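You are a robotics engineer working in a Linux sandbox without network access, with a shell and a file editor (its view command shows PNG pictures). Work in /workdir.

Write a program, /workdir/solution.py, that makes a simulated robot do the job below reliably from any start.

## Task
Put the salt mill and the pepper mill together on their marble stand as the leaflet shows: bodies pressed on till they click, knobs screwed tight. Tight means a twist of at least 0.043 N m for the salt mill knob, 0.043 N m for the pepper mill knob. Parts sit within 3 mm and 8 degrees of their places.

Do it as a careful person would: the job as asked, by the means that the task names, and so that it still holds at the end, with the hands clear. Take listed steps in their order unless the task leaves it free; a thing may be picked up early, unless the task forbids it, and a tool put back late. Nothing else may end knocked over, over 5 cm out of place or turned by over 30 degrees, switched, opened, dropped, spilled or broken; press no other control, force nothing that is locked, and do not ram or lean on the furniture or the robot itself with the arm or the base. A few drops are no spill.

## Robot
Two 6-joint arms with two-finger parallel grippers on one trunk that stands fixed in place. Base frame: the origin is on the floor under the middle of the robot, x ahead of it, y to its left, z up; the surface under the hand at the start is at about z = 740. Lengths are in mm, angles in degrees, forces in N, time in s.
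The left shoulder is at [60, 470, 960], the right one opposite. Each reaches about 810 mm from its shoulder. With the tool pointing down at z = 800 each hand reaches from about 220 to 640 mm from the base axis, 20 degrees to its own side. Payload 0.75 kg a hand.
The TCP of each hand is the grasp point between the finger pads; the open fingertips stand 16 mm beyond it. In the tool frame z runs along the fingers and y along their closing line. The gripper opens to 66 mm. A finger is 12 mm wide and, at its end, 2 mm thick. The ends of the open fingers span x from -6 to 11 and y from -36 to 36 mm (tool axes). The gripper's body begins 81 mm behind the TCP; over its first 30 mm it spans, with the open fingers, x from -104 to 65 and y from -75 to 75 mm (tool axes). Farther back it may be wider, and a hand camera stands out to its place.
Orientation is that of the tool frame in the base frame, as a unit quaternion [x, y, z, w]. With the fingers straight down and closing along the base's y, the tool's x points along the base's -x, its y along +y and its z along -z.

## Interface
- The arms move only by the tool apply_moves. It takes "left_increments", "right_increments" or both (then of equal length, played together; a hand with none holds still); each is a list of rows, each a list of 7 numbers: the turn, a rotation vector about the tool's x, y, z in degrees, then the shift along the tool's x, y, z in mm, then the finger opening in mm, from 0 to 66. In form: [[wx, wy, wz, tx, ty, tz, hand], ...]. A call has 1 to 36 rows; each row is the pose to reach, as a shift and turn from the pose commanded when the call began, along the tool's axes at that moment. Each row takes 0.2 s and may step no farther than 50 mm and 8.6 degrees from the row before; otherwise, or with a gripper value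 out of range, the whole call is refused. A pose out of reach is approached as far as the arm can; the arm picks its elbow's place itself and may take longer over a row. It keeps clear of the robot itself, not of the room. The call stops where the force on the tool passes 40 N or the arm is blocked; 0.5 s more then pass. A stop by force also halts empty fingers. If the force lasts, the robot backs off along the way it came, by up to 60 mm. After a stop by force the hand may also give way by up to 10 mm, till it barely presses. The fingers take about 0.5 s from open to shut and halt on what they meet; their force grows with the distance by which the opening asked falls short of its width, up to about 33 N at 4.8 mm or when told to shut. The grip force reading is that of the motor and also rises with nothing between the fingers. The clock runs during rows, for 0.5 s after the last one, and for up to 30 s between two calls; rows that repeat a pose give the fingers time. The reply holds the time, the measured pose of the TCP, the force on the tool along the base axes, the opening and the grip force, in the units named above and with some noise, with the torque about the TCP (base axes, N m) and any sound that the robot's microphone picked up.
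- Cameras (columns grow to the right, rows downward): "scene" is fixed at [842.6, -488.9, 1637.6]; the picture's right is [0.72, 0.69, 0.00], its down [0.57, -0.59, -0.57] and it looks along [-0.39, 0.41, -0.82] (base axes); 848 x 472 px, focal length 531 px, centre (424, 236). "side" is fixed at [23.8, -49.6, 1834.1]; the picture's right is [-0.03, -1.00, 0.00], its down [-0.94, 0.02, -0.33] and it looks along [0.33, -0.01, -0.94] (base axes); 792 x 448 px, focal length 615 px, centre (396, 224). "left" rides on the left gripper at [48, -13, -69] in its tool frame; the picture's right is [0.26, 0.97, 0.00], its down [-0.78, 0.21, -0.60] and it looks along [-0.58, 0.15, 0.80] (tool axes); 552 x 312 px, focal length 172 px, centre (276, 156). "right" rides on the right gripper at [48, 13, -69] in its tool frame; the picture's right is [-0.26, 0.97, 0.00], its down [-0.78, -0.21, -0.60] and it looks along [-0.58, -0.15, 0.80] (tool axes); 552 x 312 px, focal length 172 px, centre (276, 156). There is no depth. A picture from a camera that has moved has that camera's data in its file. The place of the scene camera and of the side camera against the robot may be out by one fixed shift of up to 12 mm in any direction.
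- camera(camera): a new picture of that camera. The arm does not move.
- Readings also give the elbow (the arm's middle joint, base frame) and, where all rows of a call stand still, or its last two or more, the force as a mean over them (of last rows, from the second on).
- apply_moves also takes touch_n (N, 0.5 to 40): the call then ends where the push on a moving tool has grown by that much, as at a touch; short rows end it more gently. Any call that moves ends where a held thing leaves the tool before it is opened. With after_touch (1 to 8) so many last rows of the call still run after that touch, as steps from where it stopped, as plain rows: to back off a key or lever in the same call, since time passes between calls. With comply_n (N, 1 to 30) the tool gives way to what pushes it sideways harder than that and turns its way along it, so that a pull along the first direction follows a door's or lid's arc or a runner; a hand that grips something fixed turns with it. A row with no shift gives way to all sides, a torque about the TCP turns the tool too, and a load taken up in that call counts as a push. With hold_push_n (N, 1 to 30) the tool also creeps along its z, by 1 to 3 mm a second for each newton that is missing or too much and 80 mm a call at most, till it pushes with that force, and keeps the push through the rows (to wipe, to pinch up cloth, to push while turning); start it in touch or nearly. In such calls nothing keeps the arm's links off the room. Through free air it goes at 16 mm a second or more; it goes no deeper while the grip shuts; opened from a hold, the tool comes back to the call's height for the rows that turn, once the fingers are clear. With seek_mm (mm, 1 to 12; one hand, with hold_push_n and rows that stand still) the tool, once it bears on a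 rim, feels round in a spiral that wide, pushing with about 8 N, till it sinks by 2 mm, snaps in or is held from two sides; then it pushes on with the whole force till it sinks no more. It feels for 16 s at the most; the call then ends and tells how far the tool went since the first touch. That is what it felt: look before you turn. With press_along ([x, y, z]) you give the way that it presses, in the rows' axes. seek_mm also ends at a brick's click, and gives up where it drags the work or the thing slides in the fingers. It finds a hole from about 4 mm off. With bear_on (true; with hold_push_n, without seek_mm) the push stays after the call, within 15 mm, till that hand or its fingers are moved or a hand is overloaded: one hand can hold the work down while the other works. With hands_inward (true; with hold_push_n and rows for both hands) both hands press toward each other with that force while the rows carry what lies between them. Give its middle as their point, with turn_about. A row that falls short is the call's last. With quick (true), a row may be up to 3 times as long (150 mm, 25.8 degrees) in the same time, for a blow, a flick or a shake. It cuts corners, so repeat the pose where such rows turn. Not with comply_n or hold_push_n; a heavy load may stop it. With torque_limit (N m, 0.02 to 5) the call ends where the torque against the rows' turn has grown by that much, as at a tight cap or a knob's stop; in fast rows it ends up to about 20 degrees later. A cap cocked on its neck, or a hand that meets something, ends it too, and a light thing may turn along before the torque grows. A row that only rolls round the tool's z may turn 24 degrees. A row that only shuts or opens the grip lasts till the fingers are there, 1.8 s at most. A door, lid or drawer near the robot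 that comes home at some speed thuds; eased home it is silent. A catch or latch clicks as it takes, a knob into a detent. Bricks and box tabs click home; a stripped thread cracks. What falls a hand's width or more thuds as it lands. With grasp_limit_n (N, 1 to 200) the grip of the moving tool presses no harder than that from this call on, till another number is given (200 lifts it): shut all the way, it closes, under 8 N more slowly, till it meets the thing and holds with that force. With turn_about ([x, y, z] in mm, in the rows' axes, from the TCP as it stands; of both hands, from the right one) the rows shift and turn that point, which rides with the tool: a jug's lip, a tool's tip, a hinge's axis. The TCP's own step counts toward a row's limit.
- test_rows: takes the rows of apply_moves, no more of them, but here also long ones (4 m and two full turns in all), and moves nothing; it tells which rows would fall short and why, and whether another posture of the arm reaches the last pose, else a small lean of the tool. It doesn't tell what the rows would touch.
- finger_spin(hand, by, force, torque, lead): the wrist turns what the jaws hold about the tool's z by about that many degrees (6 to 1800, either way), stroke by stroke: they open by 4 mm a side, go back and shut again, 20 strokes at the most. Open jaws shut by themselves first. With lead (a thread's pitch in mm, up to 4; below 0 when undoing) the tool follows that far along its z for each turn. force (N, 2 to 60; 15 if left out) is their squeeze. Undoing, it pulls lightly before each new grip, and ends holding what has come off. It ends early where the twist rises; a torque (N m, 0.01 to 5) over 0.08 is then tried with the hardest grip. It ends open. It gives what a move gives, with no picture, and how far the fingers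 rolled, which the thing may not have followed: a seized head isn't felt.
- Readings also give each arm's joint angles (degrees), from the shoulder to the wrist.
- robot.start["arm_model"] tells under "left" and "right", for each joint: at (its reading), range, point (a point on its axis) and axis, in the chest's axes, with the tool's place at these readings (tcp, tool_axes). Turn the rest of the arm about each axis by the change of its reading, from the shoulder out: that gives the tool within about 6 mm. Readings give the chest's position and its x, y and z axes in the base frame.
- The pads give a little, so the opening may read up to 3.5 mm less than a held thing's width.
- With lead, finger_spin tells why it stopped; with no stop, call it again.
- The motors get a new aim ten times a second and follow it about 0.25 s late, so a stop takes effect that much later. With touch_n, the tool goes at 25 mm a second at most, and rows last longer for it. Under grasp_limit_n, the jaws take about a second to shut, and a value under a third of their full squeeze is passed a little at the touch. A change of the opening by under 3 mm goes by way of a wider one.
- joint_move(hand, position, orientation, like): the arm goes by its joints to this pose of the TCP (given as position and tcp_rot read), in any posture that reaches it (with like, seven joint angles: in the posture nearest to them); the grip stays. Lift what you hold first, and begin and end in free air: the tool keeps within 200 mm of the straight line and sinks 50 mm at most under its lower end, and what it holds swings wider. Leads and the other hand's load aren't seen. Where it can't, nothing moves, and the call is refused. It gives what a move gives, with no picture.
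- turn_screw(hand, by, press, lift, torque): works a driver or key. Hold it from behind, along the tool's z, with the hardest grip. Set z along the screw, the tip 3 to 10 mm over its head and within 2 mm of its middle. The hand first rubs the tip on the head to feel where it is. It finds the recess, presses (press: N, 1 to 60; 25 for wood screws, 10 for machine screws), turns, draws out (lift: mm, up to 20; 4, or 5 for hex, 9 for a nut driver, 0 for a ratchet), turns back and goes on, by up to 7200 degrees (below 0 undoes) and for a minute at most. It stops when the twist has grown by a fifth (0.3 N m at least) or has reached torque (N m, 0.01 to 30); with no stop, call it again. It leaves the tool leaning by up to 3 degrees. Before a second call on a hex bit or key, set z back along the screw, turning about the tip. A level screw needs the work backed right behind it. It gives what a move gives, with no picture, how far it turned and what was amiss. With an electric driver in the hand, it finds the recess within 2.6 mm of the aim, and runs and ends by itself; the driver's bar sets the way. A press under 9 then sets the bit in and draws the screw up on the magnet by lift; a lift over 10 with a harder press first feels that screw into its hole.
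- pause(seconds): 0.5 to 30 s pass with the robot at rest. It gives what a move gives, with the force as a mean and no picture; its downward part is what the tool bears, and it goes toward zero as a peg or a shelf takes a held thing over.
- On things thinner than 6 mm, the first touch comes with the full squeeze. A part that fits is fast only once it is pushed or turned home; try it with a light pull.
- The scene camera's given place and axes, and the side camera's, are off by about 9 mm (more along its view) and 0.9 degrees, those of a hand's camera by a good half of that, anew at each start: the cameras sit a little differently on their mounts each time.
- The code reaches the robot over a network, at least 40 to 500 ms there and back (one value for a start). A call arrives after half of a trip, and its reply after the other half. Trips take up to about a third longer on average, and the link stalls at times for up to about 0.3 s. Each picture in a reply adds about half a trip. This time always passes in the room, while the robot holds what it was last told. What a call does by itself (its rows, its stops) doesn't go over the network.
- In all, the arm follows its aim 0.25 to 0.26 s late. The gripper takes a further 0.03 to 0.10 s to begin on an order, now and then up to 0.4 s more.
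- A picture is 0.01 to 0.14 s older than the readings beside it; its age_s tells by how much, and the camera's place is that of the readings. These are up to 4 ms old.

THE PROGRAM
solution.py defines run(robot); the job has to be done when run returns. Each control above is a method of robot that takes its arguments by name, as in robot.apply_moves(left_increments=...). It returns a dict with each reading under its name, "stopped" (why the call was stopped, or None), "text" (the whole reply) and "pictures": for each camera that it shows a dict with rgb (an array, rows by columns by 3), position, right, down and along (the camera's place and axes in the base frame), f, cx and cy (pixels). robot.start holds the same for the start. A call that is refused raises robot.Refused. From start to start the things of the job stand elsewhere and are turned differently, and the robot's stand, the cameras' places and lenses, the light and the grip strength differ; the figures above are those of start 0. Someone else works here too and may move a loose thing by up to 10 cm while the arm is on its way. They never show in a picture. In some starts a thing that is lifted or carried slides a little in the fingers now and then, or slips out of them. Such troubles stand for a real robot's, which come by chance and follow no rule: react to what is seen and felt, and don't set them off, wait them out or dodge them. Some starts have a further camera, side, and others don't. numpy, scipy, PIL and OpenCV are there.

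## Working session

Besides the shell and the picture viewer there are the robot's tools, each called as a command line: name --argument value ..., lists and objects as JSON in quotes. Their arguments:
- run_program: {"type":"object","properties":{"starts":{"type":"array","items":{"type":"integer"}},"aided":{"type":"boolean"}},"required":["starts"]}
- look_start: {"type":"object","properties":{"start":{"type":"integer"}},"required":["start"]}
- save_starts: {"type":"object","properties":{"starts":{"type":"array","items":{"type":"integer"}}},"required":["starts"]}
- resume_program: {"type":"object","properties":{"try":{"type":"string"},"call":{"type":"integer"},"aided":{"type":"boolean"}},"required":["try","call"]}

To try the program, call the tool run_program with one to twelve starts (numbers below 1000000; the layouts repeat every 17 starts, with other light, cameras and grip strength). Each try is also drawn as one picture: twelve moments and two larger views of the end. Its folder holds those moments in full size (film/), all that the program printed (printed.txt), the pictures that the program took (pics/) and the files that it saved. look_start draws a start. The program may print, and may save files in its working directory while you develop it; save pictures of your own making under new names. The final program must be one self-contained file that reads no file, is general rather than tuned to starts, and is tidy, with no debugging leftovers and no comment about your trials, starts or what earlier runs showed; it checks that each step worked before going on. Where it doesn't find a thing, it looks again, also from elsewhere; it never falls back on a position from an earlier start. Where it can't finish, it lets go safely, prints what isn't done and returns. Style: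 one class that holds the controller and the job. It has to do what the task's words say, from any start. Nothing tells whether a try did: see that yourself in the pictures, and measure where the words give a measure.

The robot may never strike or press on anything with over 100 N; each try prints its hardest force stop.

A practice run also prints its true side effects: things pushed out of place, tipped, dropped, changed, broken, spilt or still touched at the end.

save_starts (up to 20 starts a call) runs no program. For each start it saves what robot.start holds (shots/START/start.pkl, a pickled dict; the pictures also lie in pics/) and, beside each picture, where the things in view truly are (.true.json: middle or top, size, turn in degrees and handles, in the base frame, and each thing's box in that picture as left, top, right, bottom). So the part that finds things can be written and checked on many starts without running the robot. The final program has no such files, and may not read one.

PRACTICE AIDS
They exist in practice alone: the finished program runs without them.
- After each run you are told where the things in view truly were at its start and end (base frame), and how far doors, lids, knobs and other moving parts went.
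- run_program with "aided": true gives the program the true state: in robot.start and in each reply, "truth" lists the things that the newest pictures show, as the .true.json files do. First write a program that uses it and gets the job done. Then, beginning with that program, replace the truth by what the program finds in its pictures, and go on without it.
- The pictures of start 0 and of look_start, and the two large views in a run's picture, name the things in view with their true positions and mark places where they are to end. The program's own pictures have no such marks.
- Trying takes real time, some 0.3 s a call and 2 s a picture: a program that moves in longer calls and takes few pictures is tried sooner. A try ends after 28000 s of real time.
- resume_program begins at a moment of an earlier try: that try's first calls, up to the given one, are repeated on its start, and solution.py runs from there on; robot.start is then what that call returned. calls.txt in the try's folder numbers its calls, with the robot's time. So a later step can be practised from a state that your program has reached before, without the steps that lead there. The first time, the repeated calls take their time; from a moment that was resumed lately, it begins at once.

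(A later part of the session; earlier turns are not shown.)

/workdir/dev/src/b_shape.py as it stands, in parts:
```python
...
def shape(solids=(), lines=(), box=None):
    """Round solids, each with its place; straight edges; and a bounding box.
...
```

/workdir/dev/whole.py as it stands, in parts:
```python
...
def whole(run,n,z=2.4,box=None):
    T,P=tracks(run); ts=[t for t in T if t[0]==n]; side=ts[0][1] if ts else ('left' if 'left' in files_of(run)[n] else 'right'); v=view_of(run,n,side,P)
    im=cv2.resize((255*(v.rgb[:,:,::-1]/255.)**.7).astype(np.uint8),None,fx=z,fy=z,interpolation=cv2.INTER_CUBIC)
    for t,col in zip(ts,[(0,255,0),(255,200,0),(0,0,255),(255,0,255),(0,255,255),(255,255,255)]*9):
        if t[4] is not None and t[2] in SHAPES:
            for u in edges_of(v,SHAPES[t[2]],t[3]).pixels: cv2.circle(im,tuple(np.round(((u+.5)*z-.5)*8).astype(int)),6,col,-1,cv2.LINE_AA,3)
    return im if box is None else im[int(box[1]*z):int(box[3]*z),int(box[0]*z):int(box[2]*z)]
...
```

run_program --starts '[34,35,37,39,40,41,42,43,47,48,49,50]' --aided true

```text
start 34: the program ran to its end; ended at 1551 s after 1191 calls; force stops 0; side effects: none; picture: runs/038_start34/film.png
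truly, at the start (base frame, mm): marble mill stand middle [482.0, -81.0, 751.0], turned 13.0 degrees; salt mill foot middle [362.0, 270.0, 761.0], turned 146.0 degrees; salt mill shaft middle [536.0, 223.0, 831.0], turned -90.0 degrees; salt burr ring middle [330.0, 41.0, 749.0], turned 53.0 degrees; mill spring middle [417.0, 208.0, 763.0], turned -153.0 degrees; mill bush middle [499.0, 65.0, 748.0], turned -45.0 degrees; salt mill top middle [410.0, 405.0, 757.0], turned -112.0 degrees; pepper mill foot middle [325.0, -133.0, 749.0], turned -13.0 degrees; pepper mill shaft middle [536.0, -313.0, 831.0], turned -90.0 degrees; pepper burr ring middle [357.0, -275.0, 761.0], turned 36.0 degrees; mill spring middle [533.0, -465.0, 751.0], turned -47.0 degrees; mill bush middle [451.0, -399.0, 760.0], turned 152.0 degrees; pepper mill top middle [561.0, -228.0, 769.0], turned -18.0 degrees; salt mill body middle [575.0, 394.0, 790.0], turned -20.0 degrees; salt mill knob middle [474.0, 193.0, 762.0], turned 158.0 degrees; pepper mill body middle [456.0, -493.0, 790.0], turned -56.0 degrees
truly, at the end (base frame, mm): marble mill stand middle [482.0, -81.0, 751.0], turned 13.0 degrees; salt mill foot middle [431.0, -86.0, 767.0], turned 18.0 degrees; salt mill shaft middle [431.0, -87.0, 837.0], turned -51.0 degrees; salt burr ring middle [431.0, -86.0, 777.0], turned -79.0 degrees; mill spring middle [432.0, -86.0, 792.0], turned -68.0 degrees; mill bush middle [431.0, -87.0, 871.0], turned -14.0 degrees; salt mill top middle [431.0, -87.0, 888.0], turned -48.0 degrees; pepper mill foot middle [532.0, -64.0, 767.0], turned 99.0 degrees; pepper mill shaft middle [533.0, -64.0, 838.0], turned 51.0 degrees; pepper burr ring middle [533.0, -64.0, 777.0], turned -139.0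 degrees; mill spring middle [532.0, -64.0, 792.0], turned 117.0 degrees; mill bush middle [533.0, -63.0, 871.0], turned -4.0 degrees; pepper mill top middle [532.0, -63.0, 888.0], turned 56.0 degrees; salt mill body middle [431.0, -86.0, 820.0], turned 54.0 degrees; salt mill knob middle [431.0, -87.0, 920.0], turned 38.0 degrees; pepper mill body middle [532.0, -64.0, 820.0], turned 146.0 degrees
salt top: the top is not where it was.
Both mills are together, their knobs tight.

start 35: the program ran to its end; ended at 1326 s after 760 calls; force stops 0; side effects: none; picture: runs/038_start35/film.png
truly, at the start (base frame, mm): marble mill stand middle [494.0, -21.0, 751.0], turned 23.0 degrees; salt mill foot middle [322.0, 15.0, 749.0], turned -63.0 degrees; salt mill shaft middle [536.0, 273.0, 831.0], turned -90.0 degrees; salt burr ring middle [466.0, 438.0, 749.0], turned -133.0 degrees; mill spring middle [603.0, 246.0, 751.0], turned 81.0 degrees; mill bush middle [309.0, -86.0, 748.0], turned 58.0 degrees; salt mill top middle [462.0, 115.0, 763.0], turned -4.0 degrees; pepper mill foot middle [423.0, -167.0, 761.0], turned -80.0 degrees; pepper mill shaft middle [536.0, -263.0, 831.0], turned -90.0 degrees; pepper burr ring middle [308.0, -221.0, 749.0], turned -178.0 degrees; mill spring middle [478.0, -252.0, 763.0], turned -167.0 degrees; mill bush middle [516.0, -409.0, 754.0], turned 11.0 degrees; pepper mill top middle [463.0, -307.0, 769.0], turned 164.0 degrees; salt mill body middle [366.0, 147.0, 802.0], turned -133.0 degrees; salt mill knob middle [520.0, 431.0, 750.0], turned -77.0 degrees; pepper mill body middle [444.0, -451.0, 790.0], turned -18.0 degrees
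truly, at the end (base frame, mm): marble mill stand middle [494.0, -22.0, 751.0], turned 22.0 degrees; salt mill foot middle [383.0, 390.0, 761.0], turned 163.0 degrees; salt mill shaft middle [536.0, 273.0, 831.0], turned -90.0 degrees; salt burr ring middle [466.0, 438.0, 749.0], turned -133.0 degrees; mill spring middle [603.0, 246.0, 751.0], turned 81.0 degrees; mill bush middle [309.0, -86.0, 748.0], turned 58.0 degrees; salt mill top middle [462.0, 115.0, 763.0], turned -4.0 degrees; pepper mill foot middle [540.0, 3.0, 767.0], turned 8.0 degrees; pepper mill shaft middle [540.0, 3.0, 837.0], turned 47.0 degrees; pepper burr ring middle [540.0, 3.0, 777.0], turned 59.0 degrees; mill bush middle [540.0, 3.0, 871.0], turned 146.0 degrees; pepper mill top middle [540.0, 3.0, 888.0], turned -42.0 degrees; salt mill body middle [366.0, 147.0, 802.0], turned -133.0 degrees; salt mill knob middle [520.0, 431.0, 750.0], turned -77.0 degrees; pepper mill body middle [540.0, 3.0, 820.0], turned -118.0 degrees; pepper mill knob middle [540.0, 3.0, 920.0], turned -8.0 degrees
salt foot: the foot has to be taken another way.
salt foot: the foot has to be taken another way.
salt foot: the foot has to be taken another way.
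salt foot: the foot has to be taken another way.
salt foot: the foot has to be taken another way.
salt foot: the foot has to be taken another way.
salt foot: the foot has to be taken another way.
salt foot: the foot has to be taken another way.
Not done: salt foot, salt shaft, salt ring, salt spring, salt body, salt bush, salt top, salt knob, salt knob's tightening.

start 37: the program ran to its end; ended at 1696 s after 1294 calls; force stops 0; side effects: none; picture: runs/038_start37/film.png
truly, at the start (base frame, mm): marble mill stand middle [404.0, -59.0, 751.0], turned 179.0 degrees; salt mill foot middle [531.0, 45.0, 749.0], turned -168.0 degrees; salt mill shaft middle [536.0, 223.0, 831.0], turned -90.0 degrees; salt burr ring middle [635.0, 269.0, 749.0], turned -12.0 degrees; mill spring middle [308.0, 41.0, 751.0], turned -85.0 degrees; mill bush middle [408.0, 266.0, 760.0], turned 163.0 degrees; salt mill top middle [322.0, 380.0, 757.0], turned -67.0 degrees; pepper mill foot middle [358.0, -197.0, 761.0], turned 13.0 degrees; pepper mill shaft middle [536.0, -313.0, 831.0], turned -90.0 degrees; pepper burr ring middle [317.0, -352.0, 749.0], turned 87.0 degrees; mill spring middle [544.0, -172.0, 751.0], turned 45.0 degrees; mill bush middle [410.0, 37.0, 748.0], turned 25.0 degrees; pepper mill top middle [403.0, -346.0, 769.0], turned 77.0 degrees; salt mill body middle [550.0, 446.0, 766.0], turned 8.0 degrees; salt mill knob middle [534.0, -51.0, 750.0], turned 8.0 degrees; pepper mill body middle [651.0, -472.0, 766.0], turned 69.0 degrees
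truly, at the end (base frame, mm): marble mill stand middle [404.0, -59.0, 751.0], turned 179.0 degrees; salt mill foot middle [456.0, -67.0, 767.0], turned -95.0 degrees; salt mill shaft middle [456.0, -67.0, 837.0], turned -51.0 degrees; salt burr ring middle [456.0, -67.0, 777.0], turned -20.0 degrees; mill bush middle [456.0, -67.0, 871.0], turned 1.0 degrees; salt mill top middle [456.0, -67.0, 888.0], turned 132.0 degrees; pepper mill foot middle [351.0, -63.0, 767.0], turned 113.0 degrees; pepper mill shaft middle [351.0, -63.0, 837.0], turned -56.0 degrees; pepper burr ring middle [351.0, -63.0, 777.0], turned 123.0 degrees; mill bush middle [352.0, -63.0, 871.0], turned 67.0 degrees; pepper mill top middle [351.0, -63.0, 888.0], turned 29.0 degrees; salt mill body middle [456.0, -67.0, 820.0], turned 136.0 degrees; salt mill knob middle [456.0, -67.0, 920.0], turned 30.0 degrees; pepper mill body middle [351.0, -63.0, 820.0], turned -55.0 degrees; pepper mill knob middle [351.0, -63.0, 920.0], turned 149.0 degrees; prep board middle [462.0, -301.0, 751.0], turned -92.0 degrees
salt foot: the foot is not where it was.
pepper body: the body is not between the fingers.
pepper top: the top is not where it was.
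Both mills are together, their knobs tight.

start 39: the program ran to its end; ended at 2145 s after 1625 calls; force stops 1, the hardest at 40 N; side effects: none; picture: runs/038_start39/film.png
truly, at the start (base frame, mm): marble mill stand middle [522.0, 44.0, 751.0], turned 98.0 degrees; salt mill foot middle [395.0, 361.0, 761.0], turned -124.0 degrees; salt mill shaft middle [535.0, 310.0, 831.0], turned -93.0 degrees; salt burr ring middle [382.0, 102.0, 749.0], turned 23.0 degrees; mill spring middle [286.0, 75.0, 751.0], turned 158.0 degrees; mill bush middle [332.0, -7.0, 748.0], turned 55.0 degrees; salt mill top middle [557.0, 372.0, 769.0], turned -100.0 degrees; pepper mill foot middle [458.0, -381.0, 749.0], turned 157.0 degrees; pepper mill shaft middle [536.0, -213.0, 831.0], turned -90.0 degrees; pepper burr ring middle [376.0, -102.0, 761.0], turned 81.0 degrees; mill spring middle [350.0, -262.0, 763.0], turned 15.0 degrees; mill bush middle [430.0, -219.0, 760.0], turned 158.0 degrees; pepper mill top middle [540.0, -276.0, 769.0], turned -109.0 degrees; salt mill body middle [524.0, 509.0, 790.0], turned -23.0 degrees; salt mill knob middle [288.0, 119.0, 750.0], turned -133.0 degrees; pepper mill body middle [630.0, -200.0, 790.0], turned -177.0 degrees
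truly, at the end (base frame, mm): marble mill stand middle [521.0, 45.0, 751.0], turned 99.0 degrees; salt mill foot middle [519.0, -7.0, 770.0], turned -36.0 degrees; salt burr ring middle [520.0, -7.0, 780.0], turned -19.0 degrees; mill spring middle [523.0, -8.0, 795.0], turned 20.0 degrees; mill bush middle [532.0, -8.0, 873.0], turned -51.0 degrees; salt mill top middle [534.0, -8.0, 890.0], turned -80.0 degrees; pepper mill foot middle [507.0, 96.0, 767.0], turned 31.0 degrees; pepper mill shaft middle [506.0, 96.0, 837.0], turned -149.0 degrees; pepper burr ring middle [506.0, 96.0, 777.0], turned 115.0 degrees; mill bush middle [506.0, 95.0, 871.0], turned 69.0 degrees; pepper mill top middle [506.0, 95.0, 888.0], turned -151.0 degrees; salt mill body middle [525.0, -8.0, 823.0], turned 21.0 degrees; salt mill knob middle [519.0, -7.0, 916.0], turned 158.0 degrees; pepper mill body middle [507.0, 96.0, 820.0], turned 127.0 degrees; pepper mill knob middle [506.0, 96.0, 920.0], turned -104.0 degrees; prep board middle [451.0, 315.0, 751.0], turned -93.0 degrees
pepper foot: the foot does not sit right.
pepper ring: the ring is not where it was.
salt spring: the bush is not where it was.
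salt spring: the bush is not where it was.
salt spring: the bush is not where it was.
salt spring: the bush is not where it was.
salt spring: the bush is not where it was.
salt spring: the bush is not where it was.
salt bush: the bush is not where it was.
salt knob: the knob does not sit right.
Both mills are together, their knobs tight.

start 40: the program ran to its end; ended at 1601 s after 1301 calls; force stops 0; side effects: none; picture: runs/038_start40/film.png
truly, at the start (base frame, mm): marble mill stand middle [396.0, 6.0, 751.0], turned 113.0 degrees; salt mill foot middle [528.0, 77.0, 749.0], turned -176.0 degrees; salt mill shaft middle [486.0, 273.0, 831.0], turned -90.0 degrees; salt burr ring middle [393.0, 453.0, 749.0], turned -159.0 degrees; mill spring middle [532.0, 209.0, 751.0], turned -94.0 degrees; mill bush middle [360.0, 351.0, 760.0], turned 12.0 degrees; salt mill top middle [569.0, 323.0, 757.0], turned 24.0 degrees; pepper mill foot middle [279.0, -284.0, 760.0], turned -177.0 degrees; pepper mill shaft middle [486.0, -263.0, 831.0], turned -90.0 degrees; pepper burr ring middle [575.0, -287.0, 749.0], turned -66.0 degrees; mill spring middle [511.0, -144.0, 763.0], turned -31.0 degrees; mill bush middle [302.0, -215.0, 760.0], turned -57.0 degrees; pepper mill top middle [367.0, -446.0, 757.0], turned -7.0 degrees; salt mill body middle [252.0, 230.0, 790.0], turned 89.0 degrees; salt mill knob middle [446.0, 275.0, 762.0], turned 52.0 degrees; pepper mill body middle [460.0, -379.0, 802.0], turned 89.0 degrees
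truly, at the end (base frame, mm): marble mill stand middle [396.0, 6.0, 751.0], turned 113.0 degrees; salt mill foot middle [411.0, -45.0, 767.0], turned 125.0 degrees; salt mill shaft middle [411.0, -45.0, 837.0], turned 20.0 degrees; salt burr ring middle [411.0, -45.0, 777.0], turned -36.0 degrees; mill spring middle [411.0, -45.0, 792.0], turned 3.0 degrees; mill bush middle [411.0, -45.0, 871.0], turned 99.0 degrees; salt mill top middle [412.0, -45.0, 888.0], turned -70.0 degrees; pepper mill foot middle [371.0, 52.0, 767.0], turned 83.0 degrees; pepper mill shaft middle [371.0, 52.0, 838.0], turned 165.0 degrees; pepper burr ring middle [371.0, 52.0, 777.0], turned -150.0 degrees; mill spring middle [372.0, 52.0, 792.0], turned -131.0 degrees; mill bush middle [371.0, 52.0, 871.0], turned 131.0 degrees; pepper mill top middle [371.0, 52.0, 888.0], turned -20.0 degrees; salt mill body middle [411.0, -45.0, 820.0], turned -36.0 degrees; salt mill knob middle [411.0, -45.0, 920.0], turned 141.0 degrees; pepper mill body middle [371.0, 52.0, 820.0], turned -4.0 degrees
pepper shaft: the shaft does not sit right.
salt spring: the spring has to be taken another way.
salt spring: the spring has to be taken another way.
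salt spring: the spring has to be taken another way.
salt spring: the top is not where it was.
salt spring: the spring is not to be seen in its place.
Both mills are together, their knobs tight.

start 41: the program ran to its end; ended at 1201 s after 1093 calls; force stops 0; side effects: none; picture: runs/038_start41/film.png
truly, at the start (base frame, mm): marble mill stand middle [470.0, 51.0, 751.0], turned -5.0 degrees; salt mill foot middle [476.0, 399.0, 761.0], turned 32.0 degrees; salt mill shaft middle [536.0, 323.0, 831.0], turned -90.0 degrees; salt burr ring middle [323.0, 372.0, 756.0], turned 113.0 degrees; mill spring middle [301.0, 108.0, 751.0], turned -103.0 degrees; mill bush middle [617.0, 377.0, 748.0], turned -14.0 degrees; salt mill top middle [602.0, 446.0, 757.0], turned 99.0 degrees; pepper mill foot middle [567.0, -63.0, 756.0], turned 56.0 degrees; pepper mill shaft middle [536.0, -213.0, 831.0], turned -90.0 degrees; pepper burr ring middle [463.0, -336.0, 761.0], turned -52.0 degrees; mill spring middle [443.0, -31.0, 751.0], turned 158.0 degrees; mill bush middle [357.0, -236.0, 760.0], turned 92.0 degrees; pepper mill top middle [339.0, -311.0, 769.0], turned 158.0 degrees; salt mill body middle [493.0, 503.0, 790.0], turned 166.0 degrees; salt mill knob middle [387.0, -42.0, 750.0], turned -3.0 degrees; pepper mill body middle [543.0, -395.0, 790.0], turned -88.0 degrees
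truly, at the end (base frame, mm): marble mill stand middle [470.0, 51.0, 751.0], turned -5.0 degrees; salt mill foot middle [419.0, 61.0, 767.0], turned 13.0 degrees; salt mill shaft middle [419.0, 61.0, 837.0], turned -36.0 degrees; mill spring middle [420.0, 61.0, 792.0], turned 67.0 degrees; mill bush middle [419.0, 61.0, 871.0], turned -10.0 degrees; salt mill top middle [419.0, 61.0, 888.0], turned 48.0 degrees; pepper mill foot middle [523.0, 53.0, 767.0], turned 59.0 degrees; pepper mill shaft middle [523.0, 53.0, 838.0], turned 51.0 degrees; pepper burr ring middle [523.0, 53.0, 777.0], turned 108.0 degrees; mill spring middle [522.0, 53.0, 792.0], turned 82.0 degrees; mill bush middle [523.0, 53.0, 871.0], turned -130.0 degrees; pepper mill top middle [523.0, 53.0, 888.0], turned -40.0 degrees; salt mill body middle [419.0, 61.0, 820.0], turned -114.0 degrees; salt mill knob middle [419.0, 61.0, 920.0], turned -51.0 degrees; pepper mill body middle [523.0, 53.0, 820.0], turned 65.0 degrees; pepper mill knob middle [523.0, 53.0, 920.0], turned 37.0 degrees
Both mills are together, their knobs tight.

start 42: the program ran to its end; ended at 1588 s after 1309 calls; force stops 2, the hardest at 40 N; side effects: none; picture: runs/038_start42/film.png
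truly, at the start (base frame, mm): marble mill stand middle [504.0, 104.0, 751.0], turned -90.0 degrees; salt mill foot middle [412.0, 550.0, 749.0], turned -149.0 degrees; salt mill shaft middle [532.0, 375.0, 831.0], turned -92.0 degrees; salt burr ring middle [528.0, 248.0, 761.0], turned 61.0 degrees; mill spring middle [490.0, 347.0, 763.0], turned 26.0 degrees; mill bush middle [313.0, 223.0, 748.0], turned 158.0 degrees; salt mill top middle [345.0, 428.0, 769.0], turned 8.0 degrees; pepper mill foot middle [337.0, -332.0, 749.0], turned -174.0 degrees; pepper mill shaft middle [536.0, -163.0, 831.0], turned -90.0 degrees; pepper burr ring middle [403.0, 41.0, 749.0], turned 179.0 degrees; mill spring middle [594.0, -142.0, 751.0], turned -141.0 degrees; mill bush middle [414.0, -337.0, 748.0], turned -14.0 degrees; pepper mill top middle [572.0, -74.0, 769.0], turned 129.0 degrees; salt mill body middle [493.0, 458.0, 802.0], turned -121.0 degrees; salt mill knob middle [287.0, 139.0, 750.0], turned -3.0 degrees; pepper mill body middle [548.0, -295.0, 802.0], turned 25.0 degrees
truly, at the end (base frame, mm): marble mill stand middle [504.0, 104.0, 751.0], turned -90.0 degrees; salt mill foot middle [511.0, 156.0, 767.0], turned -61.0 degrees; salt mill shaft middle [511.0, 156.0, 837.0], turned 125.0 degrees; mill spring middle [511.0, 157.0, 792.0], turned -70.0 degrees; mill bush middle [511.0, 156.0, 871.0], turned 15.0 degrees; salt mill top middle [511.0, 156.0, 888.0], turned 125.0 degrees; pepper mill foot middle [511.0, 51.0, 767.0], turned 28.0 degrees; pepper mill shaft middle [510.0, 52.0, 837.0], turned 13.0 degrees; pepper burr ring middle [511.0, 51.0, 777.0], turned -80.0 degrees; mill spring middle [510.0, 52.0, 792.0], turned -61.0 degrees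; mill bush middle [510.0, 52.0, 871.0], turned -137.0 degrees; pepper mill top middle [511.0, 52.0, 888.0], turned 15.0 degrees; salt mill body middle [511.0, 156.0, 820.0], turned 90.0 degrees; salt mill knob middle [511.0, 156.0, 920.0], turned -122.0 degrees; pepper mill body middle [511.0, 51.0, 820.0], turned -77.0 degrees; pepper mill knob middle [510.0, 52.0, 920.0], turned 122.0 degrees
pepper top: the top has to be taken another way.
pepper top: the top has to be taken another way.
pepper top: the top has to be taken another way.
pepper top: the top has to be taken another way.
Both mills are together, their knobs tight.

start 43: the program ran to its end; ended at 1937 s after 1445 calls; force stops 0; side effects: none; picture: runs/038_start43/film.png
truly, at the start (base frame, mm): marble mill stand middle [507.0, 41.0, 751.0], turned -88.0 degrees; salt mill foot middle [312.0, 275.0, 757.0], turned -178.0 degrees; salt mill shaft middle [531.0, 326.0, 831.0], turned -93.0 degrees; salt burr ring middle [322.0, 418.0, 756.0], turned 73.0 degrees; mill spring middle [406.0, 39.0, 751.0], turned 125.0 degrees; mill bush middle [319.0, 80.0, 748.0], turned 85.0 degrees; salt mill top middle [441.0, 407.0, 769.0], turned -26.0 degrees; pepper mill foot middle [428.0, -147.0, 761.0], turned 119.0 degrees; pepper mill shaft middle [542.0, -226.0, 831.0], turned -84.0 degrees; pepper burr ring middle [392.0, -38.0, 749.0], turned 123.0 degrees; mill spring middle [289.0, -127.0, 751.0], turned 97.0 degrees; mill bush middle [516.0, -383.0, 748.0], turned -16.0 degrees; pepper mill top middle [364.0, -410.0, 757.0], turned 107.0 degrees; salt mill body middle [562.0, 440.0, 802.0], turned 35.0 degrees; salt mill knob middle [589.0, 48.0, 750.0], turned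 144.0 degrees; pepper mill body middle [455.0, -237.0, 802.0], turned -74.0 degrees
truly, at the end (base frame, mm): marble mill stand middle [506.0, 41.0, 751.0], turned -88.0 degrees; salt mill foot middle [511.0, 92.0, 767.0], turned -70.0 degrees; salt mill shaft middle [511.0, 92.0, 838.0], turned -41.0 degrees; salt burr ring middle [511.0, 92.0, 777.0], turned -96.0 degrees; mill spring middle [511.0, 92.0, 792.0], turned 146.0 degrees; mill bush middle [510.0, 92.0, 871.0], turned 30.0 degrees; salt mill top middle [511.0, 92.0, 888.0], turned 51.0 degrees; pepper mill foot middle [515.0, -11.0, 767.0], turned -117.0 degrees; pepper mill shaft middle [515.0, -11.0, 837.0], turned 54.0 degrees; pepper burr ring middle [515.0, -11.0, 777.0], turned 88.0 degrees; mill spring middle [516.0, -10.0, 792.0], turned 88.0 degrees; mill bush middle [515.0, -11.0, 871.0], turned -33.0 degrees; pepper mill top middle [515.0, -10.0, 888.0], turned -30.0 degrees; salt mill body middle [511.0, 92.0, 820.0], turned 61.0 degrees; salt mill knob middle [511.0, 92.0, 920.0], turned 25.0 degrees; pepper mill body middle [515.0, -11.0, 820.0], turned 39.0 degrees
salt spring: the spring is not where it was.
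Both mills are together, their knobs tight.

start 47: the program ran to its end; ended at 1409 s after 1141 calls; force stops 0; side effects: none; picture: runs/038_start47/film.png
truly, at the start (base frame, mm): marble mill stand middle [494.0, -40.0, 751.0], turned -80.0 degrees; salt mill foot middle [349.0, 387.0, 749.0], turned -4.0 degrees; salt mill shaft middle [536.0, 223.0, 831.0], turned -90.0 degrees; salt burr ring middle [371.0, -17.0, 749.0], turned 120.0 degrees; mill spring middle [448.0, 166.0, 763.0], turned 51.0 degrees; mill bush middle [478.0, 385.0, 748.0], turned -180.0 degrees; salt mill top middle [544.0, 380.0, 763.0], turned -17.0 degrees; pepper mill foot middle [456.0, -218.0, 761.0], turned -97.0 degrees; pepper mill shaft middle [536.0, -313.0, 831.0], turned -90.0 degrees; pepper burr ring middle [438.0, -287.0, 761.0], turned 158.0 degrees; mill spring middle [602.0, -408.0, 751.0], turned 94.0 degrees; mill bush middle [323.0, -97.0, 748.0], turned 75.0 degrees; pepper mill top middle [388.0, -469.0, 763.0], turned 26.0 degrees; salt mill body middle [625.0, 248.0, 790.0], turned -69.0 degrees; salt mill knob middle [301.0, 104.0, 750.0], turned -25.0 degrees; pepper mill body middle [532.0, -499.0, 790.0], turned -69.0 degrees
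truly, at the end (base frame, mm): marble mill stand middle [494.0, -40.0, 751.0], turned -80.0 degrees; salt mill foot middle [492.0, 13.0, 767.0], turned -142.0 degrees; salt mill shaft middle [492.0, 13.0, 837.0], turned -143.0 degrees; salt burr ring middle [492.0, 13.0, 777.0], turned 29.0 degrees; mill spring middle [492.0, 13.0, 792.0], turned -20.0 degrees; mill bush middle [492.0, 12.0, 871.0], turned -166.0 degrees; salt mill top middle [492.0, 12.0, 888.0], turned -147.0 degrees; pepper mill foot middle [510.0, -90.0, 767.0], turned 102.0 degrees; pepper mill shaft middle [511.0, -90.0, 837.0], turned -131.0 degrees; pepper burr ring middle [510.0, -90.0, 777.0], turned -128.0 degrees; mill bush middle [510.0, -90.0, 871.0], turned -100.0 degrees; pepper mill top middle [511.0, -90.0, 888.0], turned 135.0 degrees; salt mill body middle [492.0, 13.0, 820.0], turned -129.0 degrees; salt mill knob middle [492.0, 13.0, 920.0], turned 115.0 degrees; pepper mill body middle [510.0, -90.0, 820.0], turned 79.0 degrees; pepper mill knob middle [511.0, -90.0, 920.0], turned 159.0 degrees
salt ring: the bush is not where it was.
Both mills are together, their knobs tight.

start 48: the program ran to its end; ended at 3082 s after 2139 calls; force stops 3, the hardest at 40 N; side effects: none; picture: runs/038_start48/film.png
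truly, at the start (base frame, mm): marble mill stand middle [497.0, 112.0, 751.0], turned -92.0 degrees; salt mill foot middle [342.0, 182.0, 749.0], turned -51.0 degrees; salt mill shaft middle [536.0, 373.0, 831.0], turned -90.0 degrees; salt burr ring middle [588.0, 202.0, 749.0], turned -164.0 degrees; mill spring middle [355.0, 321.0, 763.0], turned -7.0 degrees; mill bush middle [567.0, 302.0, 760.0], turned -61.0 degrees; salt mill top middle [587.0, 532.0, 757.0], turned -103.0 degrees; pepper mill foot middle [321.0, 67.0, 749.0], turned -16.0 degrees; pepper mill shaft middle [536.0, -163.0, 831.0], turned -90.0 degrees; pepper burr ring middle [585.0, -60.0, 756.0], turned 41.0 degrees; mill spring middle [314.0, -184.0, 751.0], turned -77.0 degrees; mill bush middle [302.0, -113.0, 748.0], turned -4.0 degrees; pepper mill top middle [451.0, -121.0, 769.0], turned 162.0 degrees; salt mill body middle [416.0, 554.0, 790.0], turned -77.0 degrees; salt mill knob middle [335.0, 245.0, 762.0], turned -173.0 degrees; pepper mill body middle [473.0, -287.0, 802.0], turned -54.0 degrees
truly, at the end (base frame, mm): marble mill stand middle [498.0, 113.0, 751.0], turned -92.0 degrees; salt mill foot middle [507.0, 165.0, 767.0], turned 100.0 degrees; salt mill shaft middle [507.0, 165.0, 837.0], turned -57.0 degrees; salt burr ring middle [507.0, 165.0, 777.0], turned -85.0 degrees; mill bush middle [507.0, 165.0, 871.0], turned -9.0 degrees; salt mill top middle [507.0, 164.0, 888.0], turned -60.0 degrees; pepper mill foot middle [501.0, 61.0, 767.0], turned 126.0 degrees; pepper mill shaft middle [501.0, 61.0, 837.0], turned -22.0 degrees; pepper burr ring middle [501.0, 61.0, 777.0], turned 35.0 degrees; mill spring middle [501.0, 61.0, 792.0], turned 151.0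 degrees; mill bush middle [502.0, 61.0, 871.0], turned -12.0 degrees; pepper mill top middle [451.0, -121.0, 769.0], turned 162.0 degrees; salt mill body middle [507.0, 165.0, 820.0], turned 4.0 degrees; salt mill knob middle [608.0, -107.0, 748.0], turned -13.0 degrees; pepper mill body middle [501.0, 61.0, 820.0], turned 106.0 degrees; pepper mill knob middle [355.0, -58.0, 760.0], turned -66.0 degrees
salt ring: the bush is not where it was.
pepper spring: the top is not where it was.
pepper spring: the top is not where it was.
pepper top: the top cannot be brought to its place.
pepper top: the top cannot be brought to its place.
pepper top: the top cannot be brought to its place.
pepper top: the top cannot be brought to its place.
pepper top: the top cannot be brought to its place.
pepper top: the top cannot be brought to its place.
pepper top: the top cannot be brought to its place.
pepper top: the top cannot be brought to its place.
salt knob: the knob is not between the fingers.
salt knob: the knob cannot be brought to its place.
salt knob: the knob is not to be seen in its place.
salt knob: the knob is not between the fingers.
salt knob: the knob cannot be brought to its place.
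salt knob: the top is not where it was.
salt knob: the knob has to be taken another way.
salt knob: the knob has to be taken another way.
Not done: pepper top, salt knob, salt knob's tightening, pepper knob, pepper knob's tightening.

start 49: the program ran to its end; ended at 1439 s after 1217 calls; force stops 0; side effects: none; picture: runs/038_start49/film.png
truly, at the start (base frame, mm): marble mill stand middle [372.0, -37.0, 751.0], turned -60.0 degrees; salt mill foot middle [303.0, 257.0, 749.0], turned -177.0 degrees; salt mill shaft middle [536.0, 223.0, 831.0], turned -90.0 degrees; salt burr ring middle [422.0, 378.0, 749.0], turned -115.0 degrees; mill spring middle [355.0, 146.0, 763.0], turned -166.0 degrees; mill bush middle [562.0, -72.0, 748.0], turned 87.0 degrees; salt mill top middle [429.0, 298.0, 769.0], turned -105.0 degrees; pepper mill foot middle [432.0, -322.0, 761.0], turned 89.0 degrees; pepper mill shaft middle [536.0, -313.0, 831.0], turned -90.0 degrees; pepper burr ring middle [602.0, -315.0, 749.0], turned -89.0 degrees; mill spring middle [586.0, -373.0, 751.0], turned 98.0 degrees; mill bush middle [544.0, -459.0, 754.0], turned 150.0 degrees; pepper mill top middle [455.0, -404.0, 769.0], turned -138.0 degrees; salt mill body middle [318.0, 411.0, 766.0], turned 27.0 degrees; salt mill knob middle [534.0, 378.0, 750.0], turned 107.0 degrees; pepper mill body middle [327.0, -523.0, 766.0], turned -14.0 degrees
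truly, at the end (base frame, mm): marble mill stand middle [371.0, -38.0, 751.0], turned -60.0 degrees; salt mill foot middle [350.0, 10.0, 767.0], turned -56.0 degrees; salt mill shaft middle [350.0, 10.0, 838.0], turned -106.0 degrees; salt burr ring middle [350.0, 9.0, 777.0], turned -145.0 degrees; mill spring middle [351.0, 10.0, 792.0], turned 10.0 degrees; mill bush middle [350.0, 10.0, 871.0], turned 39.0 degrees; salt mill top middle [350.0, 10.0, 888.0], turned -12.0 degrees; pepper mill foot middle [403.0, -80.0, 767.0], turned 140.0 degrees; pepper mill shaft middle [404.0, -80.0, 837.0], turned 78.0 degrees; pepper burr ring middle [404.0, -80.0, 777.0], turned -112.0 degrees; mill spring middle [404.0, -80.0, 792.0], turned -160.0 degrees; pepper mill top middle [403.0, -80.0, 888.0], turned 82.0 degrees; salt mill body middle [350.0, 10.0, 820.0], turned 163.0 degrees; salt mill knob middle [350.0, 10.0, 920.0], turned 157.0 degrees; pepper mill body middle [403.0, -80.0, 820.0], turned -123.0 degrees; pepper mill knob middle [403.0, -80.0, 920.0], turned 58.0 degrees
pepper ring: the ring cannot be put down as it is held.
Both mills are together, their knobs tight.

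start 50: the program ran to its end; ended at 2730 s after 2398 calls; force stops 0; side effects: none; picture: runs/038_start50/film.png
truly, at the start (base frame, mm): marble mill stand middle [496.0, 56.0, 751.0], turned -179.0 degrees; salt mill foot middle [509.0, 375.0, 761.0], turned 152.0 degrees; salt mill shaft middle [585.0, 276.0, 831.0], turned -89.0 degrees; salt burr ring middle [478.0, 182.0, 761.0], turned 176.0 degrees; mill spring middle [399.0, 168.0, 763.0], turned 12.0 degrees; mill bush middle [406.0, 314.0, 760.0], turned -166.0 degrees; salt mill top middle [374.0, 397.0, 764.0], turned -122.0 degrees; pepper mill foot middle [681.0, -331.0, 749.0], turned 8.0 degrees; pepper mill shaft middle [586.0, -263.0, 831.0], turned -90.0 degrees; pepper burr ring middle [515.0, -431.0, 749.0], turned 56.0 degrees; mill spring middle [434.0, -397.0, 763.0], turned -104.0 degrees; mill bush middle [538.0, -340.0, 760.0], turned -151.0 degrees; pepper mill top middle [632.0, -424.0, 757.0], turned -171.0 degrees; salt mill body middle [680.0, 388.0, 790.0], turned -125.0 degrees; salt mill knob middle [571.0, 231.0, 762.0], turned 153.0 degrees; pepper mill body middle [411.0, -73.0, 790.0], turned 63.0 degrees
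truly, at the end (base frame, mm): marble mill stand middle [496.0, 56.0, 751.0], turned -179.0 degrees; salt mill foot middle [548.0, 50.0, 767.0], turned -128.0 degrees; salt mill shaft middle [549.0, 50.0, 837.0], turned -122.0 degrees; salt burr ring middle [548.0, 50.0, 777.0], turned -61.0 degrees; mill spring middle [415.0, 234.0, 763.0], turned 15.0 degrees; mill bush middle [406.0, 314.0, 760.0], turned -166.0 degrees; salt mill top middle [374.0, 397.0, 764.0], turned -122.0 degrees; pepper mill foot middle [113.0, -180.0, 55.0], turned 126.0 degrees; pepper mill shaft middle [586.0, -263.0, 831.0], turned -90.0 degrees; pepper burr ring middle [515.0, -431.0, 749.0], turned 56.0 degrees; mill spring middle [434.0, -397.0, 763.0], turned -104.0 degrees; mill bush middle [538.0, -340.0, 760.0], turned -151.0 degrees; pepper mill top middle [632.0, -424.0, 757.0], turned -171.0 degrees; salt mill body middle [680.0, 388.0, 790.0], turned -125.0 degrees; salt mill knob middle [571.0, 231.0, 762.0], turned 153.0 degrees; pepper mill body middle [411.0, -73.0, 790.0], turned 63.0 degrees
pepper foot: the foot is not to be found.
pepper foot: the foot is not to be found.
pepper foot: the foot is not to be found.
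pepper foot: the foot is not to be found.
pepper foot: the foot is not to be found.
pepper foot: the foot is not to be found.
pepper foot: the foot is not to be found.
pepper foot: the foot is not to be found.
^^^^^^^^^^^^^^^^^^^^^^^^^^^^^^^^^^^^^^^^^^^^^^^^^^^^^^^^^^^^^^^^^^^^^^^^^^^^^^^^^^
              orientation=Rotation.from_matrix(tool[:3, :3]).as_quat().tolist())
              ^^^^^^^^^^^^^^^^^^^^^^^^^^^^^^^^^^^^^^^^^^^^^^^^^^^^^^^^^^^^^^^^^^
  File "solution.py", line 873, in call
    reply = self.read(getattr(self.robot, name)(**arguments))
                      ~~~~~~~~~~~~~~~~~~~~~~~~~^^^^^^^^^^^^^
  File "solution.py", line 2273, in f
    if time.time()-T0>CAP: raise TimeoutError('real time cap')
                           ^^^^^^^^^^^^^^^^^^^^^^^^^^^^^^^^^^^
TimeoutError: real time cap
```

```bash
cd /workdir/runs; for d in 038_*; do echo $d $(grep -h "TEST" $d/trace.txt | tr -s ' ' | tr '\n' ';') $(tail -1 $d/trace.txt); done; cat ../dev/tr2.py; cat ../dev/where.py
```

```text
038_start34 1187 END t1551 r3014 c212 m318
038_start35 165 TEST foot salt 40; 188 TEST over; 759 END t1326 r2439 c350 m323
038_start37 1289 END t1696 r3129 c286 m373
038_start39 1621 END t2145 r3699 c273 m323
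038_start40 153 TEST knob pepper 40; 153 TEST no plan; 153 TEST over; 1297 END t1601 r2899 c361 m329
038_start41 171 TEST spring salt 40; 171 TEST no plan; 171 TEST over; 1088 END t1201 r2628 c355 m358
038_start42 161 TEST top pepper 40; 184 TEST over; 1299 END t1588 r2838 c289 m338
038_start43 205 TEST body pepper 0; 249 TEST failed the body cannot be put down as it is held; 249 TEST over; 1445 END t1937 r3279 c277 m410
038_start47 174 TEST bush pepper 0; 200 TEST no plan; 200 TEST over; 1140 END t1408 r2348 c250 m336
038_start48 179 TEST knob salt 0; 206 TEST failed the knob is not where it was; 206 TEST over; 2134 END t3081 r4750 c512 m386
038_start49 176 TEST top salt 0; 179 TEST failed the body is not where it was; 179 TEST over; 1212 END t1439 r3061 c254 m374
038_start50 144 TEST foot pepper 0; 172 TEST failed the foot is not where it was; 172 TEST over; 2396 END t2730 r5401 c362 m373
"""compact trace: python tr2.py RUN [lo hi] [v]"""
import sys,re,glob
run=sys.argv[1]; f=f'/workdir/runs/{run}/trace.txt'; nums=[int(a) for a in sys.argv[2:] if a.isdigit()] or [0,99999]
for l in open(f):
    try: n=int(l[:4])
    except ValueError: print(l.rstrip()[:200]); continue
    if not nums[0]<=n<=nums[1]: continue
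    if 'v' in sys.argv: print(re.sub(' +',' ',re.sub(r'(?<!\d)0\.','.',l.rstrip()))[:330])
    elif re.search(r'^ *\d+ (fit|make_room|tighten|take_st|END|search)|!!|HEARD|STOPPED|REFUSED|found|relay|set_down|lose(?!_)',l) : print(re.sub(' +',' ',l.rstrip())[:200])
"""python where.py RUN name... : the true places of things over a run"""
import pickle,sys,numpy as np,glob
L=pickle.load(open(f'/workdir/runs/{sys.argv[1]}'+'/log.pkl','rb'))
nums=[int(a) for a in sys.argv[2:] if a.isdigit()] or [0,99999]
for nm in [a for a in sys.argv[2:] if not a.isdigit()]:
    last=None; out=[]
    for n,l in enumerate(L):
        if nums[0]<=n<=nums[1]:
            c=[(np.array(t['centre']),t['tilt']) for t in l[2].get('truth') or [] if nm in t['name']]
            if c and (last is None or any(min(np.abs(a[0]-b[0]).max()+abs(a[1]-b[1])/2 for b in last)>3.5 for a in c)):
                out.append('%d:'%n+'+'.join('%d,%d,%d/%d'%(*a[0],a[1]) for a in c)); last=c
    print(nm,' '.join(out[:24]))
```

```bash
cd /workdir/dev; python tr2.py 038_start39 | cut -c1-170; python where.py 038_start39 'salt mill foot' 'mill bush' 'marble' 'salt mill knob' 'salt mill shaft'
```

```text
 4 take_stock [t6 r601 c1]
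 100 found Psha0.32 Ssha0.25 Pfoo0.47 Sfoo0.36 Stop0.22 Ptop0.55 Pbus0.42 Sbus0.34 Pbod0.55 Sbod0.35 Pkno0.36 Skno0.25 Prin0.46 Srin0.38 Pspr0.16 Sspr0.12 missing []
 137 lose Stop
 137 lose Sknob
 137 lose Pspring
 137 lose Sspring
 137 found Stop0.20 Skno0.23 Sspr0.28 Pspr0.12 missing []
 137 fit foot salt [t237 r1008 c76]
 190 fit foot pepper [t325 r1133 c87]
 230 !! the foot does not sit right
 238 fit foot pepper [t388 r1232 c96]
 283 fit shaft salt [t440 r1310 c100]
 328 fit shaft pepper [t503 r1404 c110]
 344 REFUSED joint_move it found no way there; nothing moved
 375 fit ring salt [t562 r1487 c116]
 434 fit ring pepper [t639 r1600 c125]
 442 lose Pring
 442 !! the ring is not where it was
 446 fit ring pepper [t659 r1623 c128]
 494 found Prin0.52 missing []
 541 fit spring salt [t775 r1776 c137]
 545 lose Sbush
 545 !! the bush is not where it was
 547 fit spring salt [t788 r1793 c140]
 595 found Sbus0.19 missing []
 605 lose Sbush
 605 found Sbus0.18 missing []
 609 lose Sbush
 609 !! the bush is not where it was
 611 fit spring salt [t878 r1900 c151]
 658 found Sbus0.10 missing []
 668 lose Sbush
 668 found Sbus0.09 missing []
 672 lose Sbush
 672 !! the bush is not where it was
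 674 fit spring salt [t964 r1996 c160]
 721 found Sbus0.05 missing []
 731 lose Sbush
 731 found Sbus0.05 missing []
 735 lose Sbush
 735 !! the bush is not where it was
 737 fit spring salt [t1051 r2092 c170]
 784 found Sbus0.02 missing []
 794 lose Sbush
 794 found Sbus0.02 missing []
 798 lose Sbush
 798 !! the bush is not where it was
 800 fit spring salt [t1138 r2187 c180]
 847 found Sbus0.01 missing []
 857 lose Sbush
 857 found Sbus0.01 missing []
 861 lose Sbush
 861 !! the bush is not where it was
 863 fit spring salt [t1226 r2283 c189]
 910 found Sbus0.01 missing []
 920 lose Sbush
 920 found Sbus0.04/40 missing []
 930 lose Sbush
 930 found Sbus0.02/41 missing []
 985 fit spring pepper [t1390 r2515 c207]
1037 REFUSED joint_move it found no way there; nothing moved
1040 fit body salt [t1460 r2628 c213]
1057 REFUSED joint_move it found no way there; nothing moved
1099 HEARD snap
1111 fit body pepper [t1544 r2752 c221]
1167 HEARD snap
1179 fit bush salt [t1623 r2861 c227]
1183 lose Sbush
1183 !! the bush is not where it was
1185 fit bush salt [t1632 r2870 c227]
1235 found Sbus0.01 missing []
1245 lose Sbush
1245 found Sbus0.01 missing []
1305 fit bush pepper [t1776 r3052 c240]
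1367 fit top salt [t1844 r3162 c247]
1419 fit top pepper [t1904 r3256 c251]
1474 fit knob salt [t1970 r3386 c256]
1514 !! the knob does not sit right
1519 fit knob salt [t2026 r3472 c262]
1535 STOPPED stopped (right hand): the force on the tool passed its limit at 40 N (the readings are from after the stop); the commanded pose is now the measured one
1565 fit knob pepper [t2083 r3578 c266]
1580 REFUSED joint_move it found no way there; nothing moved
1621 END t2145 r3699 c273 m323
salt mill foot 0:395,361,761/0 149:392,361,817/0 151:419,359,943/19 152:530,-20,1037/19 153:522,-6,801/1 161:523,-8,789/0 164:522,-8,778/0 165:523,-8,773/0 176:524,-9,769/1 1533:521,-9,807/0 1535:519,-17,805/2 1536:530,-7,871/4 1537:531,-9,889/6 1538:519,-8,770/7
mill bush 0:332,-7,748/0+430,-219,760/0 1258:334,-5,807/0+430,-219,760/0 1260:437,6,962/7+430,-219,760/0 1261:522,-10,952/7+430,-219,760/0 1267:521,-7,942/6+430,-219,760/0 1270:524,-10,935/4+430,-219,760/0 1271:522,-10,930/4+430,-219,760/0 1275:523,-11,927/1+430,-219,760/0 1281:523,-10,918/1+430,-219,760/0 1282:523,-10,914/1+430,-219,760/0 1283:522,-10,900/1+430,-219,760/0 1284:522,-10,894/1+430,-219,760/0 1285:523,-10,885/1+430,-219,760/0 1286:522,-10,880/1+430,-219,760/0 1289:523,-9,875/2+430,-219,760/0 1295:523,-8,871/0+430,-219,760/0 1319:523,-8,871/0+431,-219,819/0 1321:523,-8,871/0+517,-103,1002/24 1322:523,-8,871/0+504,94,953/1 1328:523,-8,871/0+506,95,942/3 1331:523,-8,871/0+508,95,935/3 1332:523,-8,871/0+505,95,925/3 1335:523,-8,871/0+504,94,918/3 1337:523,-8,871/0+504,93,913/3
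marble 0:522,44,751/0
salt mill knob 0:288,119,750/0 1489:284,119,808/1 1491:417,73,981/6 1492:525,-14,954/5 1493:519,-7,954/5 1498:519,-7,944/5 1501:523,-11,934/5 1502:522,-10,930/5 1506:523,-9,924/5 1507:522,-8,920/1 1533:520,-10,963/0 1535:522,-14,960/2 1536:520,-14,1026/4 1537:518,-17,1044/6 1538:519,-7,952/0 1544:521,-10,949/4 1547:523,-9,935/4 1548:522,-9,930/4 1551:523,-8,926/4 1552:523,-8,922/4 1553:523,-8,918/4 1555:519,-7,916/12
salt mill shaft 0:535,310,831/0 295:532,310,886/1 297:548,145,950/12 298:520,-9,875/3 306:524,-10,865/1 309:524,-8,855/0 310:524,-8,848/0 314:523,-8,843/0 315:524,-8,838/0 973:524,-11,838/2 975:523,-8,837/0 1533:520,-10,880/0 1535:520,-16,878/2 1536:525,-10,944/4 1537:525,-13,962/6 1538:527,-7,840/8
```

```bash
cd /workdir/dev; python tr2.py 038_start39 1489 1520 v | cut -c1-260; python tr2.py 038_start39 541 545 v;  python tr2.py 038_start39 595 609 v; python tr2.py 038_start39 1179 1183 v; cat whole.py; python whole.py 038_start39 545
```

```text
1490 . r:Skno.28
1490 insert right Sknob [t1990 r3413 c258]
1493 . view
1496 . r:stan.42 r:Stop.29 r:Skno.27 r:Skno.30 RECAP.00
1497 . l:Stop.15 l:Sbod.37 l:Ssha.21 l:Skno.24 l:Skno.08 RECAP.00
1497 . => [-3.6 2.56] h185.8 l1.7 T[519 -8 954]/5 T[523 -8 837]/0
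1499 . >175.0:175.0(4.8,F4) r:stan.43 r:Stop.30 r:Skno.29 r:Skno.30 RECAP.00
1500 . l:Stop.15 l:Sbod.30 l:Ssha.25 l:Skno.25 l:Skno.27 RECAP.00
1500 . => [-3.55 2.77] h174.8 l1.0 T[519 -7 943]/5 T[523 -8 837]/0
1501 . >166.0:164.8(1.2,F3)
1501 thread Sknob 157 shaft .90
1503 . >161.0:161.2(.3,F4) r:stan.43 r:Stop.26 r:Skno.24 r:Skno.27 RECAP.00
1504 . l:Stop.15 l:Sbod.33 l:Ssha.13 l:Skno.24 l:Skno.22 RECAP.00
1504 . => [-.77 -.36] h161.6 l1.1 T[522 -10 929]/5 T[523 -8 837]/0
1507 . >157.4:160.1(.8,F4) >153.2:155.8(.8,F5) >149.0:151.9(1.7,F5)
1510 inspect Sknob
1512 . r:stan.40 r:Stop.41 r:Sbod.09 r:Skno.30 l:Stop.21 l:Sbod.25 l:Skno.19 => [.75 .23] h151.3 l6.1 T[523 -8 920]/0 T[523 -8 837]/0
1514 . r:stan.38 r:Stop.41 r:Sbod.08 r:Skno.42 l:Stop.21 l:Sbod.31 l:Skno.18 => [.83 1.23] h151.3 l9.3 T[523 -8 920]/0 T[523 -8 837]/0
1514 !! the knob does not sit right
1519 fit knob salt [t2026 r3472 c262]
1519 fell_into_place knob salt [t2026 r3472 c262]
1519 . plan r t40 o32 c.8
1519 pick Sknob [t2026 r3473 c263]
 541 fit spring salt [t775 r1776 c137]
 541 fell_into_place spring salt [t775 r1776 c137]
 541 . plan r t40 o32 c.9
 541 pick Sspring [t775 r1780 c140]
 545 . r:Sspr.29 r:Skno.44 r:Sbus.03
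 545 lose Sbush
 545 !! the bush is not where it was
 595 identify
 595 found Sbus.19 missing []
 595 close_looks Sbush 40
 595 . view
 598 . r:stan.47 r:Psha.39 r:Prin.24 r:Pfoo.27 r:Sbus.46 => Sbush [329.2 -9.1 747.8] l0 T[332 -7 748]/0
 598 . view
 603 . l:stan.37 l:Sfoo.59 l:Sbus.61 => Sbush [328.6 -9. 747.8] l0 T[332 -7 748]/0
 605 lose Sbush
 605 found Sbus.18 missing []
 605 . plan r t40 o32 c.9
 605 pick Sspring [t862 r1886 c151]
 609 . r:Sspr.31 r:Skno.46 r:Sbus.01
 609 lose Sbush
 609 !! the bush is not where it was
1179 fit bush salt [t1623 r2861 c227]
1179 fell_into_place bush salt [t1623 r2861 c227]
1179 . plan r t75 o52 c5.2
1179 pick Sbush [t1623 r2862 c227]
1183 . r:Sbus.02
1183 lose Sbush
1183 !! the bush is not where it was
"""python whole.py RUN n [zoom] [x0 y0 x1 y1]: whole picture with all tracked overlays"""
from crop import *
def whole(run,n,z=2.4,box=None):
    T,P=tracks(run); ts=[t for t in T if t[0]==n]; side=ts[0][1] if ts else ('left' if 'left' in files_of(run)[n] else 'right'); v=view_of(run,n,side,P)
    im=cv2.resize((255*(v.rgb[:,:,::-1]/255.)**.7).astype(np.uint8),None,fx=z,fy=z,interpolation=cv2.INTER_CUBIC)
    for t,col in zip(ts,[(0,255,0),(255,200,0),(0,0,255),(255,0,255),(0,255,255),(255,255,255)]*9):
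        if t[4] is not None and t[2] in SHAPES:
            for u in edges_of(v,SHAPES[t[2]],t[3]).pixels: cv2.circle(im,tuple(np.round(((u+.5)*z-.5)*8).astype(int)),6,col,-1,cv2.LINE_AA,3)
    return im if box is None else im[int(box[1]*z):int(box[3]*z),int(box[0]*z):int(box[2]*z)]
if __name__=='__main__':
    a=sys.argv; cv2.imwrite('/workdir/v/a.png',whole(a[1],int(a[2]),float(a[3]) if len(a)>3 else 2.4,list(map(int,a[4:])) or None))
```

View /workdir/v/a.png

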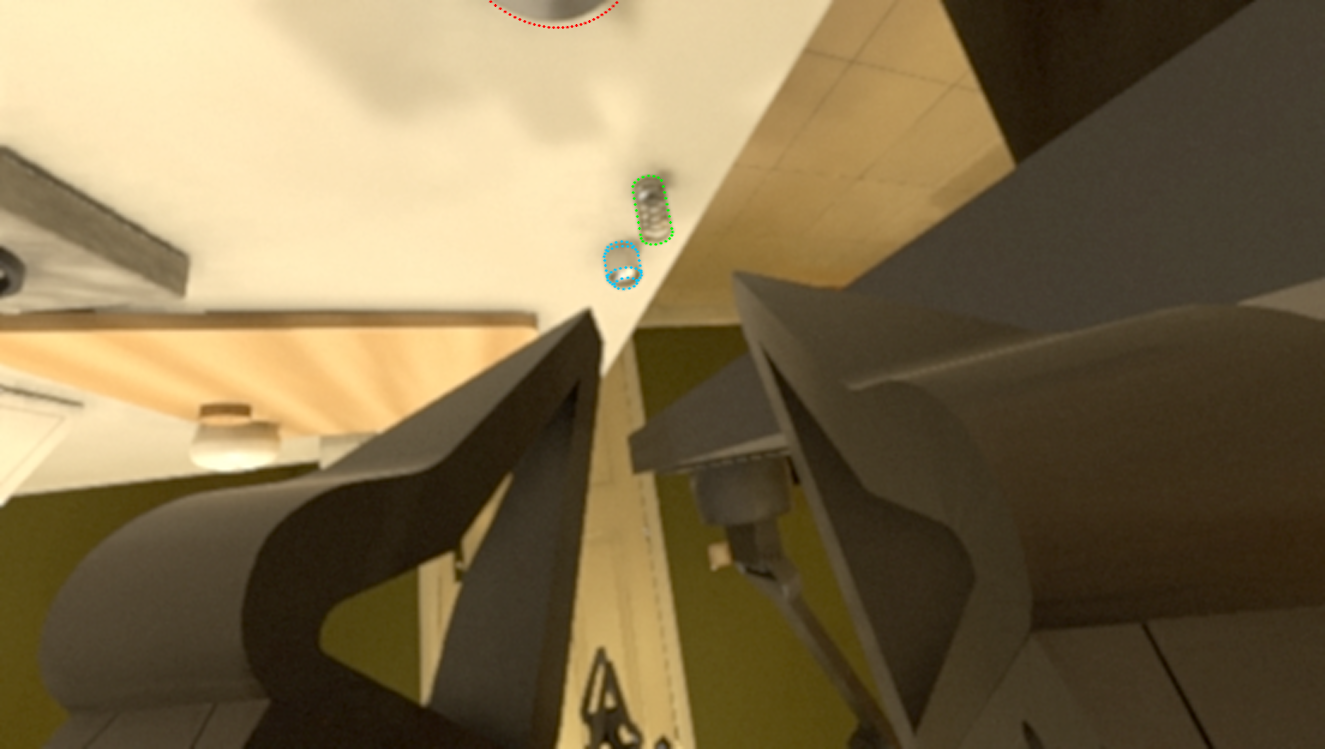

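```bash
cd /workdir/dev; cat > multi.py <<'EOF'
"""python multi.py RUN:n[:x0,y0,x1,y1] ... : several overlaid pictures, two a row"""
from whole import *
ims=[]
for a in sys.argv[1:]:
    p=a.split(':'); box=list(map(int,p[2].split(','))) if len(p)>2 else None
    z=1.4 if box is None else min(772/(box[2]-box[0]),436/(box[3]-box[1]))
    im=whole(p[0] if '_' in p[0] else last,int(p[1]),z,box); last=p[0] if '_' in p[0] else last
    c=np.zeros((437,773,3),np.uint8); c[:im.shape[0],:im.shape[1]]=im[:437,:773]; cv2.putText(c,last[-2:]+':'+p[1],(5,20),0,.7,(0,0,255),2); ims.append(c)
if len(ims)%2: ims.append(0*ims[0])
cv2.imwrite('/workdir/v/a.png',np.vstack([np.hstack(ims[i:i+2]) for i in range(0,len(ims),2)]))
EOF
python multi.py 038_start39:1183 :1496:180,40,400,170 :1497:150,20,400,170 :1504:150,20,400,170 :1513:150,20,400,170 :1514:150,20,400,170
```

```text
(no output)
```

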